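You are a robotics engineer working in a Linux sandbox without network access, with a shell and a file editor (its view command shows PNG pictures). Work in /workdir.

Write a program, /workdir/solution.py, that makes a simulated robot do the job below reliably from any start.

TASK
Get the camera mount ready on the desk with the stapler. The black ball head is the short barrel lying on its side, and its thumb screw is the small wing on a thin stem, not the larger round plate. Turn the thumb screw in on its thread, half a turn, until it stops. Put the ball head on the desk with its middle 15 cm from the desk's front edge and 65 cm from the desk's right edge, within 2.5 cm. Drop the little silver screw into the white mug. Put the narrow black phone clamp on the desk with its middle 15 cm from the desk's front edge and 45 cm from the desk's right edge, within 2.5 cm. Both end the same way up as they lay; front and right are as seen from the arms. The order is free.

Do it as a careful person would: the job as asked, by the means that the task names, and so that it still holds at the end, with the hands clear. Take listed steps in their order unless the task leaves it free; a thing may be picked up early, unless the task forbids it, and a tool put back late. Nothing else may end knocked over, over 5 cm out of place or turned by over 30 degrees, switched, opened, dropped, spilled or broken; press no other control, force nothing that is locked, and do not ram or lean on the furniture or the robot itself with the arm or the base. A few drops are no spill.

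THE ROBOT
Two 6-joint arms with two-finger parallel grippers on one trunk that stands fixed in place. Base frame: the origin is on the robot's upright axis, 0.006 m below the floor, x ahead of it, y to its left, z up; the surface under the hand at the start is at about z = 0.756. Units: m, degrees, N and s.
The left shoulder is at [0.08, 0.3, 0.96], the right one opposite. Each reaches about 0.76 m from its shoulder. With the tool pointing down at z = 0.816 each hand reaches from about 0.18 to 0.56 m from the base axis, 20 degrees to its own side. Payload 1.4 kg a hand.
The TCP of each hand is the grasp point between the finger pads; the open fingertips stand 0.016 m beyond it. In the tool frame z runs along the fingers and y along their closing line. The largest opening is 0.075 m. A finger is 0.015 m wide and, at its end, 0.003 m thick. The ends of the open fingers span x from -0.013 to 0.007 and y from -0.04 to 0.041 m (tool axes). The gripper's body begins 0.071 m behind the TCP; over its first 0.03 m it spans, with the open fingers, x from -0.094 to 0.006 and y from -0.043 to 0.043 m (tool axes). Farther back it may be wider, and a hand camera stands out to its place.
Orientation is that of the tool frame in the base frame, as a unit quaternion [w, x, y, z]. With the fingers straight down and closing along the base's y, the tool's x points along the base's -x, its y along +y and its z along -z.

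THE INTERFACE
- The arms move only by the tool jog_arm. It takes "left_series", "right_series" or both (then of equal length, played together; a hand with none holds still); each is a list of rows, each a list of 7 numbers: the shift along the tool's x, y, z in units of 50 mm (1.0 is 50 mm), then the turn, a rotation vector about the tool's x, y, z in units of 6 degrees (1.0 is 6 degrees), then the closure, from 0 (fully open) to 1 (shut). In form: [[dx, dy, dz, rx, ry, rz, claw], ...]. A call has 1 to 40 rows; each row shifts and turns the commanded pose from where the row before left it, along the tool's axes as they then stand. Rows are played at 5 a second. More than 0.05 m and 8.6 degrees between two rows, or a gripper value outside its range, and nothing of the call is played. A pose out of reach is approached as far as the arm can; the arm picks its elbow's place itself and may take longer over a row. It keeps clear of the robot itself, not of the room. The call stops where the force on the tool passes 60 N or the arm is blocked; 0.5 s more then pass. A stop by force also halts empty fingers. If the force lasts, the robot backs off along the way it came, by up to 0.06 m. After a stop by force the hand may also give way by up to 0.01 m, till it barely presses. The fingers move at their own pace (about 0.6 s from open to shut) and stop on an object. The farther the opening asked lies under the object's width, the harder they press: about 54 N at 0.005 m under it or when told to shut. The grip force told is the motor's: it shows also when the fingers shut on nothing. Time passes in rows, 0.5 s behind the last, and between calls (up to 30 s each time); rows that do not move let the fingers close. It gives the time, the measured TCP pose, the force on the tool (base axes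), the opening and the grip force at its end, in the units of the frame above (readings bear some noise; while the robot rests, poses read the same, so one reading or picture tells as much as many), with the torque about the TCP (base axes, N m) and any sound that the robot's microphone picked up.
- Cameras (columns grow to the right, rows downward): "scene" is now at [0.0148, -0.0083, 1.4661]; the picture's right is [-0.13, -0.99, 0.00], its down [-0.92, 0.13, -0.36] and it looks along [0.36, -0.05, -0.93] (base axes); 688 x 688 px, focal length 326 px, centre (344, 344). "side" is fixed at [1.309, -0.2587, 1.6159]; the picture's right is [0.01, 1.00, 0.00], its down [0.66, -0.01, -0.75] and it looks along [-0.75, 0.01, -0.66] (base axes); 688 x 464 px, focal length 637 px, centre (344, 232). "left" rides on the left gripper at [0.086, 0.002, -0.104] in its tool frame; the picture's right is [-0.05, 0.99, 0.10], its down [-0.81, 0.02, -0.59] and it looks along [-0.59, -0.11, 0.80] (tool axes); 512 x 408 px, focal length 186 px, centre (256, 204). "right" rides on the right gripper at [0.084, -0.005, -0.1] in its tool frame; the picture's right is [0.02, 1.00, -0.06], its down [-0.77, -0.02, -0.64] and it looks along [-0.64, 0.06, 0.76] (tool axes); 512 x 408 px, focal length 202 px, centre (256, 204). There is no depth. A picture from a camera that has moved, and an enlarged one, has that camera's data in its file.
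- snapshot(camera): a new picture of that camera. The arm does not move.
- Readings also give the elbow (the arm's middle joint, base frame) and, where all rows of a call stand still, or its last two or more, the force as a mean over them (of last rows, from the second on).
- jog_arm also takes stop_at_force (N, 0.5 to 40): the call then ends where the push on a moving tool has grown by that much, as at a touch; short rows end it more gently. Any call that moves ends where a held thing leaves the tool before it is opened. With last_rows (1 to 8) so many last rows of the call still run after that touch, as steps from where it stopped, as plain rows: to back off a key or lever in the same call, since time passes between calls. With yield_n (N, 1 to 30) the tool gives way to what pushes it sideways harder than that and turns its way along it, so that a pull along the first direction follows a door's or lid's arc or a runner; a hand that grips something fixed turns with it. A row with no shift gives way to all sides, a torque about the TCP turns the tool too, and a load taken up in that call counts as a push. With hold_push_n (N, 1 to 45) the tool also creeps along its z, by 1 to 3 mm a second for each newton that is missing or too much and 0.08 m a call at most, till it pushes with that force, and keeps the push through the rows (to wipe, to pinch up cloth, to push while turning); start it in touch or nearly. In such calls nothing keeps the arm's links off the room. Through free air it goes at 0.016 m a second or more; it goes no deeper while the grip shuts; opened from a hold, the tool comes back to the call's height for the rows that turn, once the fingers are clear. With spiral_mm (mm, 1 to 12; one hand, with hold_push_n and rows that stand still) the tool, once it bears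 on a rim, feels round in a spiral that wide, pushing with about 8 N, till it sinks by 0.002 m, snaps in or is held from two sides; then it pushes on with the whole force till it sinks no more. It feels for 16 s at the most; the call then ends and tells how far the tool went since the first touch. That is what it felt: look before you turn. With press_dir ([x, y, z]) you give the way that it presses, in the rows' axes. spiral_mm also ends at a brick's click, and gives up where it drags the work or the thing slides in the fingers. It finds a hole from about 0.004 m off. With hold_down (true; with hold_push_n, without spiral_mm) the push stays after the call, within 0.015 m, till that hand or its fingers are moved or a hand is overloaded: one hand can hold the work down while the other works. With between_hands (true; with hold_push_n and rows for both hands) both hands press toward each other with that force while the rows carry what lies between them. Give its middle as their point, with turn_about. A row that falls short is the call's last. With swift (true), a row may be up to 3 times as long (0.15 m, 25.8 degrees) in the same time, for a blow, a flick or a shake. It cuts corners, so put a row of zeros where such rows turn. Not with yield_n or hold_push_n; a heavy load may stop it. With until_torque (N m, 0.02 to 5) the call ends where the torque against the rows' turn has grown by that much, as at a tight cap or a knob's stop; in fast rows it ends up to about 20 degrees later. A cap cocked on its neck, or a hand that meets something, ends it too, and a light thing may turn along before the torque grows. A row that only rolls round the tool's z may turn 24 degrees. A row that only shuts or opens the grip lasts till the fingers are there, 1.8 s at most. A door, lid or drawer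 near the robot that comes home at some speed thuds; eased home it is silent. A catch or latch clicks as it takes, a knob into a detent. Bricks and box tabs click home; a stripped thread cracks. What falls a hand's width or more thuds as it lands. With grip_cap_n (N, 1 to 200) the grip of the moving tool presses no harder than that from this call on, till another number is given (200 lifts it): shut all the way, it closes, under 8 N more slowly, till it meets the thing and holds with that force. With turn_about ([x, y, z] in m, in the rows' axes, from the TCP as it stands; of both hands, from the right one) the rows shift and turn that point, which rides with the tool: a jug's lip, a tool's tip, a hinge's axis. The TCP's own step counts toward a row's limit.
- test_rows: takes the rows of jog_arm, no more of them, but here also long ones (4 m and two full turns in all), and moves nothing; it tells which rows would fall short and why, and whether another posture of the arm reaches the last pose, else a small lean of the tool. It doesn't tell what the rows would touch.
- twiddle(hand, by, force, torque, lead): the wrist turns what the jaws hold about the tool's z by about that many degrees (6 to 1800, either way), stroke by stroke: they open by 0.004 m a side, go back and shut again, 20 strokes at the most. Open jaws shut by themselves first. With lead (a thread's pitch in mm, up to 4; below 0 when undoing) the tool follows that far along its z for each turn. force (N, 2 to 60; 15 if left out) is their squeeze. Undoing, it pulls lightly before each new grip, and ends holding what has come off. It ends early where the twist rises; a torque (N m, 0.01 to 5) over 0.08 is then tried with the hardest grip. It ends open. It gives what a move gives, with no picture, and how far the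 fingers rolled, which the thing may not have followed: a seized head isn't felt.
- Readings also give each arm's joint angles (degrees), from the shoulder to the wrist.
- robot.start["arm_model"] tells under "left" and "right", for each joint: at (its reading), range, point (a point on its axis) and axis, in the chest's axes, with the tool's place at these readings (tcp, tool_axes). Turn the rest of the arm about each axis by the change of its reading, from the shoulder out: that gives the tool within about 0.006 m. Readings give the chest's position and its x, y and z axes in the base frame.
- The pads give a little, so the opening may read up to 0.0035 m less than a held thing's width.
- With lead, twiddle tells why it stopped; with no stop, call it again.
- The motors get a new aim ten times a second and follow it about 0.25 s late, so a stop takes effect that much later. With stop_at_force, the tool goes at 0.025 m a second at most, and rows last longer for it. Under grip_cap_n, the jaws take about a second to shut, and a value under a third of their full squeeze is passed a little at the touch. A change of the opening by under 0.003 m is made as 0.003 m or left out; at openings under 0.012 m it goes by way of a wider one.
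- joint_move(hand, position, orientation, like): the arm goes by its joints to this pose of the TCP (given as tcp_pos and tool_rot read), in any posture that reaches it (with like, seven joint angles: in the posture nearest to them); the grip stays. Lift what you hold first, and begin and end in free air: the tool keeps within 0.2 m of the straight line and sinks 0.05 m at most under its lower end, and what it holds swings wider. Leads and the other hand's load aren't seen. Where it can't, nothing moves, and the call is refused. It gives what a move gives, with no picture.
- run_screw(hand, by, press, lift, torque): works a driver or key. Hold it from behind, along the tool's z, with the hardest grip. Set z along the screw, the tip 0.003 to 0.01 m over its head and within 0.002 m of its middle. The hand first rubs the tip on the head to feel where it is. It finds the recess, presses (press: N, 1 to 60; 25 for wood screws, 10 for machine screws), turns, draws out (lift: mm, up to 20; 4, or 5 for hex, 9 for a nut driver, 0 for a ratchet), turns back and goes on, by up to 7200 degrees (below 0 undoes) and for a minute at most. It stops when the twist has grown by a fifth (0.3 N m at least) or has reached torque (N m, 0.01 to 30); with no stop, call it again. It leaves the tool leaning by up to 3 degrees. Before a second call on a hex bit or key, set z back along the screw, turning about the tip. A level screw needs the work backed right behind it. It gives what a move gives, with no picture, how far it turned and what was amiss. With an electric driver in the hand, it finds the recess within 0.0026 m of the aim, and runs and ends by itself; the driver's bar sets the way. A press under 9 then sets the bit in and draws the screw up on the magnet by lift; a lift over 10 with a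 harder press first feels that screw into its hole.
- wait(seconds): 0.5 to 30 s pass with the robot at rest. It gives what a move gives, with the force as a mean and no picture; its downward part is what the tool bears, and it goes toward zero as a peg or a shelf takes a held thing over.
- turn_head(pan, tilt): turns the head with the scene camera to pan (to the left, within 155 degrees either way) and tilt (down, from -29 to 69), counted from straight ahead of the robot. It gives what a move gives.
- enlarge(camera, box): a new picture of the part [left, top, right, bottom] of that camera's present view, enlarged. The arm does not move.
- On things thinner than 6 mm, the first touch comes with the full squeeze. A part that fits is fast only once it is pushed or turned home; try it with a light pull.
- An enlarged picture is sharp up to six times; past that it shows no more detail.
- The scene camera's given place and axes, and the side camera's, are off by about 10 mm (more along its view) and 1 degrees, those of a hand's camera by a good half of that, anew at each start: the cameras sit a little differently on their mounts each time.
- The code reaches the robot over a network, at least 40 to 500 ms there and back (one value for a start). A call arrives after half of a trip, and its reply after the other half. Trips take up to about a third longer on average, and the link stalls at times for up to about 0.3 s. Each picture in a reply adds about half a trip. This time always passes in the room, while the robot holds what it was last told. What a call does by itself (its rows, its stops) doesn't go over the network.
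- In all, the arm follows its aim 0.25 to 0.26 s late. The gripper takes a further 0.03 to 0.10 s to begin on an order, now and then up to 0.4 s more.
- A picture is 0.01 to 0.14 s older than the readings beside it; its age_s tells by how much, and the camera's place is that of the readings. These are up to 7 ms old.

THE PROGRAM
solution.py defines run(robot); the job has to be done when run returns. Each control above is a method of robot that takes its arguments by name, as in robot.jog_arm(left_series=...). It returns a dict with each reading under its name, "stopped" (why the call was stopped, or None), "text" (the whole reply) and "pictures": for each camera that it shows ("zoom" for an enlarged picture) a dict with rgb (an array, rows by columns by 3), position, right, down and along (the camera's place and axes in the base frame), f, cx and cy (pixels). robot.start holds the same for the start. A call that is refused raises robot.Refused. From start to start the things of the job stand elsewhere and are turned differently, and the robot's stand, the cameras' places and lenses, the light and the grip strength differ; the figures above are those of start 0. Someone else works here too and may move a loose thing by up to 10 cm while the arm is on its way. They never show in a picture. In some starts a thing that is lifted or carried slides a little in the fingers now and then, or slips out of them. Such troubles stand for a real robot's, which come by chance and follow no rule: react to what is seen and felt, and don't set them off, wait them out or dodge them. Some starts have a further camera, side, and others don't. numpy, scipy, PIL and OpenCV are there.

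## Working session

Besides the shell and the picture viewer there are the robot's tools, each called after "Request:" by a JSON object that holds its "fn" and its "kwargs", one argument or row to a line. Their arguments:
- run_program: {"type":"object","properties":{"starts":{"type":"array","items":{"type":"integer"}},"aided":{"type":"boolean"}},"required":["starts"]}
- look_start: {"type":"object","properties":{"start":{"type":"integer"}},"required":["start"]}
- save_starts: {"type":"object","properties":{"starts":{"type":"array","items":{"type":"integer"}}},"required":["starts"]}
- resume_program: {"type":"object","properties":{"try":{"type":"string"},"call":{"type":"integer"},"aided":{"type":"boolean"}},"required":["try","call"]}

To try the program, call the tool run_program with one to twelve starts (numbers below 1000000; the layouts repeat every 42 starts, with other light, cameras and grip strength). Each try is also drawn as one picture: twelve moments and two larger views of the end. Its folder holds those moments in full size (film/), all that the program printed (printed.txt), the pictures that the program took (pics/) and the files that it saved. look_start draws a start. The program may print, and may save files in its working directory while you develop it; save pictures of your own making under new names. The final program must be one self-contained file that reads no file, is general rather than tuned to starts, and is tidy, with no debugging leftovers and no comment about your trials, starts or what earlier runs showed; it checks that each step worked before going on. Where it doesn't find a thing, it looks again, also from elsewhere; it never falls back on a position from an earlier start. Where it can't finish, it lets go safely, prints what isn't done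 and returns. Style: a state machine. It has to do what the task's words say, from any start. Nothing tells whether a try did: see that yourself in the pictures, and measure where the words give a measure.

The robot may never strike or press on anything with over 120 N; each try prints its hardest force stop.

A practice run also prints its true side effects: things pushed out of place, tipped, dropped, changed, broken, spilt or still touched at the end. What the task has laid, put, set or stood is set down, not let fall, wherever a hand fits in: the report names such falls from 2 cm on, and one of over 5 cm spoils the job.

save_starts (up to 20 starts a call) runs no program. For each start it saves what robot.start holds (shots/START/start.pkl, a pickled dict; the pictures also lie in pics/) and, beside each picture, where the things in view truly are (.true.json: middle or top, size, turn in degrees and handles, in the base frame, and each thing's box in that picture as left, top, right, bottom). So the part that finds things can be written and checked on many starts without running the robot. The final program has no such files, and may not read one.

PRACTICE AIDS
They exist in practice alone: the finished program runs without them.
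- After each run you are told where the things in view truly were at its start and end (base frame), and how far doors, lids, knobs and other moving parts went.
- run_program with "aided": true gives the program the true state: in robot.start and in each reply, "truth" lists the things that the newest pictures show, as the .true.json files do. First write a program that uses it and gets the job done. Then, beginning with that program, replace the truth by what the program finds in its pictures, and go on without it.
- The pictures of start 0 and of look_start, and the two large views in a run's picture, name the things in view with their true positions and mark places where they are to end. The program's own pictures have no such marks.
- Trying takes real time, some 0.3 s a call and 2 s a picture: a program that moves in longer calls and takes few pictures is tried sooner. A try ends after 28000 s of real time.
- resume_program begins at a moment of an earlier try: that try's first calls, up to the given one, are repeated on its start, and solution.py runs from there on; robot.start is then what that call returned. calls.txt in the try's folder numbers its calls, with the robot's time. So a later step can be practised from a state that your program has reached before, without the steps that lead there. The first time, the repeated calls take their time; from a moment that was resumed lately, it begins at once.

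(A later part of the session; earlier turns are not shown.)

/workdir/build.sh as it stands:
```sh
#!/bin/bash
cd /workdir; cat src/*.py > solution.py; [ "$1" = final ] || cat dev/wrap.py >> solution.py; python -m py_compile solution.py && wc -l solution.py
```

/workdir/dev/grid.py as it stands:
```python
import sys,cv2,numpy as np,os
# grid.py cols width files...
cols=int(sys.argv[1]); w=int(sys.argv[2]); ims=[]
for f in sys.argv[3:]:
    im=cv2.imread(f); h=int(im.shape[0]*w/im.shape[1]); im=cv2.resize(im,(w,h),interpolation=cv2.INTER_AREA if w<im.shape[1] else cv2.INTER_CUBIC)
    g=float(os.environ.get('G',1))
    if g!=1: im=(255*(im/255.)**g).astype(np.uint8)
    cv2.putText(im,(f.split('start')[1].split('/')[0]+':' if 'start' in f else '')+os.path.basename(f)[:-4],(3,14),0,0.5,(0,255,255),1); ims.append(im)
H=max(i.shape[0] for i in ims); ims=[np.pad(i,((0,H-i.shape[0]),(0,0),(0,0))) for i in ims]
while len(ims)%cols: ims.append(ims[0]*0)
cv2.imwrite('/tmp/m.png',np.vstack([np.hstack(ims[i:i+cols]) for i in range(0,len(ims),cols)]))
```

Request:
{"fn": "resume_program", "kwargs": {
  "try": "025_start160",
  "call": 570,
  "aided": true
}}

```text
start 160: the program ran to its end; ended at 1068 s after 6 calls; force stops 0; side effects: none; picture: runs/028_start160/film.png
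truly, at the start (base frame, m): camera ball head middle [0.589, 0.19, 0.76], turned -106.0 degrees; ball head thumb screw middle [0.599, 0.216, 0.76], turned to 0.0 degrees (shut 0.0, open 180.0); front right desk top [0.491, -0.029, 0.743], turned -87.0 degrees; furniture screw middle [0.467, -0.107, 0.749], turned -83.0 degrees; mug middle [0.673, -0.051, 0.793], turned -88.0 degrees; phone clamp middle [0.929, -0.14, 0.756], turned -86.0 degrees
truly, at the end (base frame, m): camera ball head middle [0.351, 0.011, 0.76], turned -46.0 degrees; ball head thumb screw middle [0.333, 0.033, 0.76], turned to 180.0 degrees (shut 0.0, open 180.0); front right desk top [0.491, -0.029, 0.743], turned -87.0 degrees; furniture screw middle [0.683, -0.058, 0.755], turned -168.0 degrees; mug middle [0.672, -0.051, 0.793], turned -87.0 degrees; phone clamp middle [0.929, -0.14, 0.756], turned -86.0 degrees; ball head camera plate middle [0.382, 0.013, 0.76], turned to 0.5 degrees (shut 0.0, open 120.0); phone stand cradle middle [0.934, 0.205, 0.78], turned to 0.0 degrees (shut 0.0, open 50.0); stapler arm middle [0.866, 0.299, 0.785], turned to 0.0 degrees (shut 0.0, open 7.0); stapler middle [0.867, 0.3, 0.756], turned -104.0 degrees; clamp jaw middle [0.967, -0.137, 0.754], slid to -0.0 (shut 0.0, open 0.032)
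truly, parts that move: ball head thumb screw turns from 0 (shut) to 180 (open) degrees: 0 at the start, 0 to 180 on the way, 180 at the end; ball head camera plate turns from 0 (shut) to 120 (open) degrees: -0 at the start, -0 to 0.6 on the way, 0.5 at the end; clamp jaw slides from 0 (shut) to 32 (open) mm: -0 at the start, -0 to -0 on the way, -0 at the end; stapler arm turns from 0 (shut) to 7 (open) degrees: 0 at the start, 0 to 0 on the way, 0 at the end; phone stand cradle turns from 0 (shut) to 50 (open) degrees: 0 at the start, 0 to 0 on the way, 0 at the end
view slope 0.18
```

Request:
{"fn": "resume_program", "kwargs": {
  "try": "025_start161",
  "call": 205,
  "aided": true
}}

```text
start 161: the program ran to its end; ended at 327 s after 6 calls; force stops 0; side effects: none; picture: runs/029_start161/film.png
truly, at the start (base frame, m): camera ball head middle [0.492, 0.017, 0.76], turned -95.0 degrees; ball head thumb screw middle [0.496, 0.045, 0.76], turned to 0.0 degrees (shut 0.0, open 180.0); front right desk top [0.444, -0.103, 0.743], turned -95.0 degrees; mug middle [0.563, -0.35, 0.793], turned -44.0 degrees; phone clamp middle [0.589, -0.225, 0.756], turned -135.0 degrees; ball head camera plate middle [0.513, -0.005, 0.76], turned to -0.0 degrees (shut 0.0, open 120.0); stapler arm middle [0.615, 0.094, 0.785], turned to 0.0 degrees (shut 0.0, open 7.0)
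truly, at the end (base frame, m): camera ball head middle [0.314, -0.044, 0.76], turned -30.0 degrees; ball head thumb screw middle [0.291, -0.028, 0.76], turned to 180.0 degrees (shut 0.0, open 180.0); front right desk top [0.444, -0.103, 0.743], turned -95.0 degrees; furniture screw middle [0.562, -0.331, 0.755], turned 81.0 degrees; mug middle [0.563, -0.35, 0.793], turned -44.0 degrees; phone clamp middle [0.286, -0.255, 0.756], turned -15.0 degrees; phone stand cradle middle [0.724, 0.043, 0.78], turned to 0.0 degrees (shut 0.0, open 50.0); phone stand middle [0.72, 0.04, 0.753], turned -85.0 degrees; clamp jaw middle [0.296, -0.218, 0.754], slid to -0.0 (shut 0.0, open 0.032); stapler arm middle [0.615, 0.094, 0.785], turned to 0.0 degrees (shut 0.0, open 7.0); staple magazine middle [0.613, 0.097, 0.764], turned to -0.0 degrees (shut 0.0, open 6.0)
truly, parts that move: ball head thumb screw turns from 0 (shut) to 180 (open) degrees: 0 at the start, 0 to 180 on the way, 180 at the end; ball head camera plate turns from 0 (shut) to 120 (open) degrees: -0 at the start, -0 to 0.3 on the way, 0.3 at the end; stapler arm turns from 0 (shut) to 7 (open) degrees: 0 at the start, 0 to 0 on the way, 0 at the end; staple magazine turns from 0 (shut) to 6 (open) degrees: -0 at the start, -0 to -0 on the way, -0 at the end; phone stand cradle turns from 0 (shut) to 50 (open) degrees: 0 at the start, 0 to 0 on the way, 0 at the end; clamp jaw slides from 0 (shut) to 32 (open) mm: -0 at the start, -0 to -0 on the way, -0 at the end
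view slope 0.03
```

Request:
{"fn": "resume_program", "kwargs": {
  "try": "025_start162",
  "call": 296,
  "aided": true
}}

```text
start 162: the program ran to its end; ended at 511 s after 6 calls; force stops 0; side effects: none; picture: runs/030_start162/film.png
truly, at the start (base frame, m): camera ball head middle [0.331, 0.365, 0.767], turned -64.0 degrees; ball head thumb screw middle [0.321, 0.391, 0.767], turned to 0.0 degrees (shut 0.0, open 180.0); front right desk top [0.387, 0.236, 0.749], turned -48.0 degrees; furniture screw middle [0.358, 0.004, 0.756], turned 131.0 degrees; mug middle [0.514, 0.078, 0.8], turned 54.0 degrees; phone clamp middle [0.649, 0.203, 0.763], turned -172.0 degrees; ball head camera plate middle [0.36, 0.358, 0.767], turned to -0.0 degrees (shut 0.0, open 120.0); stapler arm middle [0.322, 0.515, 0.792], turned to 0.0 degrees (shut 0.0, open 7.0); staple magazine middle [0.32, 0.517, 0.771], turned to -0.0 degrees (shut 0.0, open 6.0); phone stand cradle middle [0.421, 0.537, 0.786], turned to 0.0 degrees (shut 0.0, open 50.0); stapler middle [0.321, 0.516, 0.762], turned -38.0 degrees; phone stand middle [0.42, 0.532, 0.76], turned -35.0 degrees; clamp jaw middle [0.654, 0.166, 0.76], slid to -0.0 (shut 0.0, open 0.032)
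truly, at the end (base frame, m): camera ball head middle [0.251, 0.174, 0.767], turned 29.0 degrees; front right desk top [0.387, 0.236, 0.749], turned -48.0 degrees; furniture screw middle [0.503, 0.054, 0.761], turned 121.0 degrees; mug middle [0.514, 0.078, 0.8], turned 54.0 degrees; phone clamp middle [0.394, 0.031, 0.763], turned 135.0 degrees; clamp jaw middle [0.367, 0.005, 0.76], slid to -0.0 (shut 0.0, open 0.032); ball head camera plate middle [0.256, 0.205, 0.767], turned to 5.9 degrees (shut 0.0, open 120.0)
truly, parts that move: ball head thumb screw turns from 0 (shut) to 180 (open) degrees: 0 at the start, 0 to 180 on the way, 180 at the end; ball head camera plate turns from 0 (shut) to 120 (open) degrees: -0 at the start, -0 to 9.3 on the way, 5.9 at the end; stapler arm turns from 0 (shut) to 7 (open) degrees: 0 at the start, 0 to 0 on the way, 0 at the end; staple magazine turns from 0 (shut) to 6 (open) degrees: -0 at the start, -0 to -0 on the way, -0 at the end; phone stand cradle turns from 0 (shut) to 50 (open) degrees: 0 at the start, 0 to 0 on the way, 0 at the end; clamp jaw slides from 0 (shut) to 32 (open) mm: -0 at the start, -0 to -0 on the way, -0 at the end
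view slope 0.03
```

Request:
{"fn": "resume_program", "kwargs": {
  "try": "025_start163",
  "call": 201,
  "aided": true
}}

```text
start 163: the program ran to its end; ended at 388 s after 6 calls; force stops 0; side effects: none; picture: runs/031_start163/film.png
truly, at the start (base frame, m): camera ball head middle [0.306, 0.053, 0.768], turned -102.0 degrees; ball head thumb screw middle [0.315, 0.08, 0.769], turned to 0.0 degrees (shut 0.0, open 180.0); front right desk top [0.447, -0.109, 0.751], turned -91.0 degrees; furniture screw middle [0.291, -0.332, 0.757], turned -119.0 degrees; mug middle [0.406, -0.074, 0.8], turned 62.0 degrees; phone clamp middle [0.592, -0.207, 0.764], turned -119.0 degrees; clamp jaw middle [0.625, -0.225, 0.762], slid to -0.0 (shut 0.0, open 0.032); stapler arm middle [0.635, 0.196, 0.793], turned to 0.0 degrees (shut 0.0, open 7.0); staple magazine middle [0.634, 0.198, 0.772], turned to -0.0 degrees (shut 0.0, open 6.0); stapler middle [0.634, 0.197, 0.764], turned -56.0 degrees; ball head camera plate middle [0.325, 0.029, 0.768], turned to -0.0 degrees (shut 0.0, open 120.0); phone stand cradle middle [0.669, 0.086, 0.788], turned to 0.0 degrees (shut 0.0, open 50.0); phone stand middle [0.665, 0.083, 0.761], turned -85.0 degrees
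truly, at the end (base frame, m): camera ball head middle [0.299, -0.06, 0.769], turned -31.0 degrees; ball head thumb screw middle [0.277, -0.043, 0.769], turned to 180.0 degrees (shut 0.0, open 180.0); front right desk top [0.447, -0.109, 0.751], turned -91.0 degrees; furniture screw middle [0.396, -0.091, 0.763], turned -6.0 degrees; mug middle [0.406, -0.074, 0.8], turned 62.0 degrees; phone clamp middle [0.29, -0.265, 0.764], turned -45.0 degrees; ball head camera plate middle [0.328, -0.049, 0.768], turned to 1.0 degrees (shut 0.0, open 120.0); phone stand cradle middle [0.669, 0.086, 0.788], turned to 0.0 degrees (shut 0.0, open 50.0); phone stand middle [0.665, 0.083, 0.761], turned -85.0 degrees; clamp jaw middle [0.317, -0.238, 0.762], slid to -0.0 (shut 0.0, open 0.032); stapler arm middle [0.635, 0.196, 0.793], turned to 0.0 degrees (shut 0.0, open 7.0); staple magazine middle [0.634, 0.198, 0.772], turned to -0.0 degrees (shut 0.0, open 6.0); stapler middle [0.634, 0.197, 0.764], turned -56.0 degrees
truly, parts that move: ball head thumb screw turns from 0 (shut) to 180 (open) degrees: 0 at the start, 0 to 180 on the way, 180 at the end; clamp jaw slides from 0 (shut) to 32 (open) mm: -0 at the start, -0 to 0.4 on the way, -0 at the end; stapler arm turns from 0 (shut) to 7 (open) degrees: 0 at the start, 0 to 0 on the way, 0 at the end; staple magazine turns from 0 (shut) to 6 (open) degrees: -0 at the start, -0 to -0 on the way, -0 at the end; ball head camera plate turns from 0 (shut) to 120 (open) degrees: -0 at the start, -0 to 1.5 on the way, 1 at the end; phone stand cradle turns from 0 (shut) to 50 (open) degrees: 0 at the start, 0 to 0 on the way, 0 at the end
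view slope 0.04
```

Request:
{"fn": "resume_program", "kwargs": {
  "try": "025_start164",
  "call": 195,
  "aided": true
}}

```text
start 164: the program ran to its end; ended at 359 s after 6 calls; force stops 0; side effects: none; picture: runs/032_start164/film.png
truly, at the start (base frame, m): camera ball head middle [0.551, 0.032, 0.774], turned -104.0 degrees; ball head thumb screw middle [0.56, 0.058, 0.774], turned to 0.0 degrees (shut 0.0, open 180.0); front right desk top [0.506, -0.049, 0.757], turned -90.0 degrees; furniture screw middle [0.365, -0.064, 0.763], turned 76.0 degrees; mug middle [0.575, -0.156, 0.806], turned -46.0 degrees; phone clamp middle [0.717, -0.221, 0.77], turned -170.0 degrees; stapler arm middle [0.608, 0.21, 0.799], turned to 0.0 degrees (shut 0.0, open 7.0); stapler middle [0.607, 0.211, 0.77], turned -37.0 degrees; clamp jaw middle [0.724, -0.259, 0.768], slid to -0.0 (shut 0.0, open 0.032); ball head camera plate middle [0.569, 0.007, 0.774], turned to -0.0 degrees (shut 0.0, open 120.0); phone stand cradle middle [0.718, 0.156, 0.794], turned to 0.0 degrees (shut 0.0, open 50.0); phone stand middle [0.714, 0.153, 0.767], turned -81.0 degrees
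truly, at the end (base frame, m): camera ball head middle [0.366, -0.008, 0.774], turned -46.0 degrees; ball head thumb screw middle [0.349, 0.013, 0.774], turned to 180.0 degrees (shut 0.0, open 180.0); front right desk top [0.506, -0.049, 0.757], turned -90.0 degrees; furniture screw middle [0.555, -0.123, 0.768], turned 14.0 degrees; mug middle [0.575, -0.156, 0.806], turned -46.0 degrees; phone clamp middle [0.361, -0.195, 0.77], turned -165.0 degrees; ball head camera plate middle [0.397, -0.006, 0.774], turned to 0.2 degrees (shut 0.0, open 120.0); phone stand cradle middle [0.718, 0.156, 0.794], turned to 0.0 degrees (shut 0.0, open 50.0); phone stand middle [0.714, 0.153, 0.767], turned -81.0 degrees; stapler arm middle [0.608, 0.21, 0.799], turned to 0.0 degrees (shut 0.0, open 7.0); staple magazine middle [0.606, 0.212, 0.778], turned to -0.0 degrees (shut 0.0, open 6.0); stapler middle [0.607, 0.211, 0.77], turned -37.0 degrees; clamp jaw middle [0.371, -0.231, 0.768], slid to -0.0 (shut 0.0, open 0.032)
truly, parts that move: ball head thumb screw turns from 0 (shut) to 180 (open) degrees: 0 at the start, 0 to 180 on the way, 180 at the end; stapler arm turns from 0 (shut) to 7 (open) degrees: 0 at the start, 0 to 0 on the way, 0 at the end; clamp jaw slides from 0 (shut) to 32 (open) mm: -0 at the start, -0 to -0 on the way, -0 at the end; ball head camera plate turns from 0 (shut) to 120 (open) degrees: -0 at the start, -0 to 0.2 on the way, 0.2 at the end; phone stand cradle turns from 0 (shut) to 50 (open) degrees: 0 at the start, 0 to 0 on the way, 0 at the end; staple magazine turns from 0 (shut) to 6 (open) degrees: -0 at the start, -0 to -0 on the way, -0 at the end
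view slope 0.05
```

Request:
{"fn": "resume_program", "kwargs": {
  "try": "025_start165",
  "call": 218,
  "aided": true
}}

```text
start 165: the program ran to its end; ended at 382 s after 6 calls; force stops 0; side effects: none; picture: runs/033_start165/film.png
truly, at the start (base frame, m): camera ball head middle [0.281, 0.054, 0.76], turned -85.0 degrees; ball head thumb screw middle [0.281, 0.082, 0.76], turned to 0.0 degrees (shut 0.0, open 180.0); front right desk top [0.47, -0.084, 0.742], turned -90.0 degrees; furniture screw middle [0.318, -0.292, 0.748], turned 47.0 degrees; mug middle [0.476, -0.151, 0.793], turned -168.0 degrees; phone clamp middle [0.634, -0.211, 0.756], turned 75.0 degrees; ball head camera plate middle [0.306, 0.037, 0.76], turned to -0.0 degrees (shut 0.0, open 120.0); stapler arm middle [0.567, 0.129, 0.785], turned to 0.0 degrees (shut 0.0, open 7.0); staple magazine middle [0.568, 0.132, 0.764], turned to -0.0 degrees (shut 0.0, open 6.0); stapler middle [0.568, 0.13, 0.756], turned -123.0 degrees; clamp jaw middle [0.597, -0.201, 0.753], slid to -0.0 (shut 0.0, open 0.032)
truly, at the end (base frame, m): camera ball head middle [0.331, -0.039, 0.76], turned -46.0 degrees; ball head thumb screw middle [0.314, -0.017, 0.76], turned to 180.0 degrees (shut 0.0, open 180.0); front right desk top [0.47, -0.084, 0.742], turned -90.0 degrees; furniture screw middle [0.484, -0.122, 0.756], turned -146.0 degrees; mug middle [0.476, -0.151, 0.793], turned -168.0 degrees; phone clamp middle [0.334, -0.241, 0.756], turned 60.0 degrees; ball head camera plate middle [0.362, -0.037, 0.76], turned to 1.2 degrees (shut 0.0, open 120.0); stapler arm middle [0.567, 0.129, 0.785], turned to 0.0 degrees (shut 0.0, open 7.0); staple magazine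 middle [0.568, 0.132, 0.764], turned to -0.0 degrees (shut 0.0, open 6.0); stapler middle [0.568, 0.13, 0.756], turned -123.0 degrees; phone stand cradle middle [0.651, 0.123, 0.779], turned to 0.0 degrees (shut 0.0, open 50.0); clamp jaw middle [0.301, -0.222, 0.753], slid to -0.0 (shut 0.0, open 0.032); phone stand middle [0.647, 0.12, 0.753], turned -76.0 degrees
truly, parts that move: ball head thumb screw turns from 0 (shut) to 180 (open) degrees: 0 at the start, 0 to 180 on the way, 180 at the end; ball head camera plate turns from 0 (shut) to 120 (open) degrees: -0 at the start, -0 to 1.4 on the way, 1.2 at the end; stapler arm turns from 0 (shut) to 7 (open) degrees: 0 at the start, 0 to 0 on the way, 0 at the end; staple magazine turns from 0 (shut) to 6 (open) degrees: -0 at the start, -0 to -0 on the way, -0 at the end; clamp jaw slides from 0 (shut) to 32 (open) mm: -0 at the start, -0 to -0 on the way, -0 at the end; phone stand cradle turns from 0 (shut) to 50 (open) degrees: 0 at the start, 0 to 0 on the way, 0 at the end
view slope 0.03
```

Request:
{"fn": "resume_program", "kwargs": {
  "try": "025_start167",
  "call": 191,
  "aided": true
}}

```text
start 167: the program ran to its end; ended at 336 s after 6 calls; force stops 0; side effects: none; picture: runs/034_start167/film.png
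truly, at the start (base frame, m): camera ball head middle [0.596, -0.053, 0.773], turned -109.0 degrees; ball head thumb screw middle [0.608, -0.028, 0.773], turned to 0.0 degrees (shut 0.0, open 180.0); front right desk top [0.495, -0.11, 0.755], turned -97.0 degrees; furniture screw middle [0.335, -0.195, 0.761], turned 166.0 degrees; mug middle [0.652, -0.188, 0.801], turned 99.0 degrees; phone clamp middle [0.573, -0.443, 0.769], turned 145.0 degrees; clamp jaw middle [0.552, -0.474, 0.766], slid to -0.0 (shut 0.0, open 0.032); ball head camera plate middle [0.612, -0.08, 0.773], turned to -0.0 degrees (shut 0.0, open 120.0); stapler arm middle [0.763, 0.114, 0.798], turned to 0.0 degrees (shut 0.0, open 7.0); staple magazine middle [0.762, 0.117, 0.777], turned to -0.0 degrees (shut 0.0, open 6.0); stapler middle [0.763, 0.116, 0.768], turned -63.0 degrees
truly, at the end (base frame, m): camera ball head middle [0.364, -0.048, 0.773], turned -45.0 degrees; ball head thumb screw middle [0.346, -0.026, 0.773], turned to 180.0 degrees (shut 0.0, open 180.0); front right desk top [0.495, -0.11, 0.755], turned -97.0 degrees; furniture screw middle [0.652, -0.193, 0.766], turned -93.0 degrees; mug middle [0.65, -0.188, 0.801], turned 99.0 degrees; phone clamp middle [0.337, -0.232, 0.769], turned -164.0 degrees; phone stand cradle middle [0.775, 0.003, 0.792], turned to 0.0 degrees (shut 0.0, open 50.0); phone stand middle [0.771, 0.001, 0.766], turned -84.0 degrees; stapler arm middle [0.763, 0.114, 0.798], turned to 0.0 degrees (shut 0.0, open 7.0); staple magazine middle [0.762, 0.117, 0.777], turned to -0.0 degrees (shut 0.0, open 6.0); stapler middle [0.763, 0.116, 0.768], turned -63.0 degrees; ball head camera plate middle [0.395, -0.045, 0.773], turned to 0.9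 degrees (shut 0.0, open 120.0); clamp jaw middle [0.347, -0.269, 0.766], slid to -0.0 (shut 0.0, open 0.032)
truly, parts that move: ball head thumb screw turns from 0 (shut) to 180 (open) degrees: 0 at the start, 0 to 180 on the way, 180 at the end; clamp jaw slides from 0 (shut) to 32 (open) mm: -0 at the start, -0 to -0 on the way, -0 at the end; ball head camera plate turns from 0 (shut) to 120 (open) degrees: -0 at the start, -0 to 1 on the way, 0.9 at the end; stapler arm turns from 0 (shut) to 7 (open) degrees: 0 at the start, 0 to 0 on the way, 0 at the end; staple magazine turns from 0 (shut) to 6 (open) degrees: -0 at the start, -0 to -0 on the way, -0 at the end; phone stand cradle turns from 0 (shut) to 50 (open) degrees: 0 at the start, 0 to 0 on the way, 0 at the end
view slope 0.07
```

```bash
cd /workdir && echo "before:" $(md5sum solution.py) && ./build.sh final && echo "after:" $(md5sum solution.py) && cmp solution.py runs/025_start167/solution.py && echo "identical to the file of the last tries"; grep -c "peek\|pickle\|truth\|open(" solution.py; find runs/02[6-9]_* runs/03[0-4]_* -name 'peek.png' | sort -t_ -k2; python dev/grid.py 3 400 $(find runs/02[6-9]_* runs/03[0-4]_* -name 'peek.png' | sort -t_ -k2)
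```

```text
before: dca05e052c99d36f6653a72b11507585 solution.py
1835 solution.py
after: a8f9e6d8f864264d5eac1ef6055bcc9f solution.py
identical to the file of the last tries
0
runs/027_start158/peek.png
runs/026_start159/peek.png
runs/028_start160/peek.png
runs/029_start161/peek.png
runs/030_start162/peek.png
runs/031_start163/peek.png
runs/032_start164/peek.png
runs/033_start165/peek.png
runs/034_start167/peek.png
```

View /tmp/m.png

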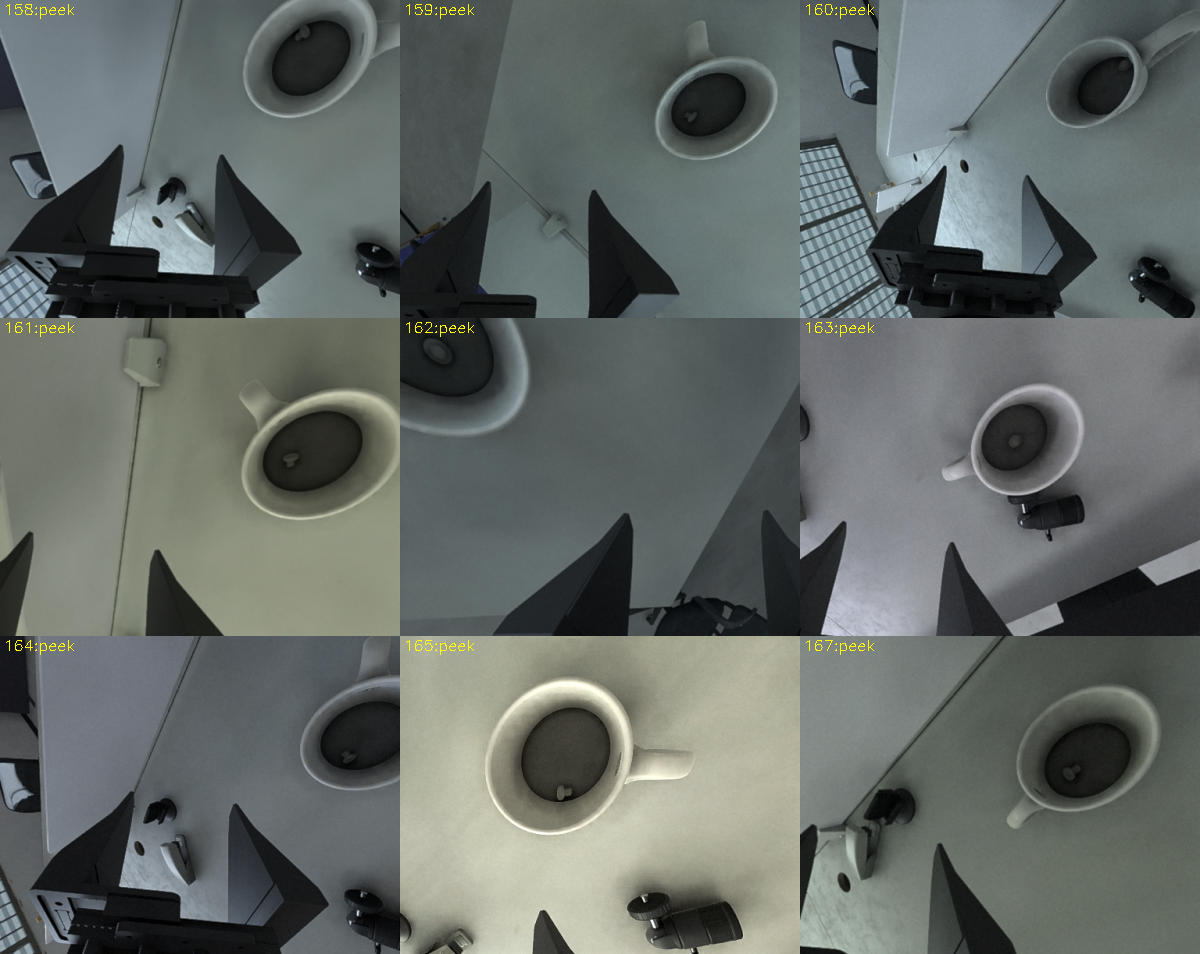

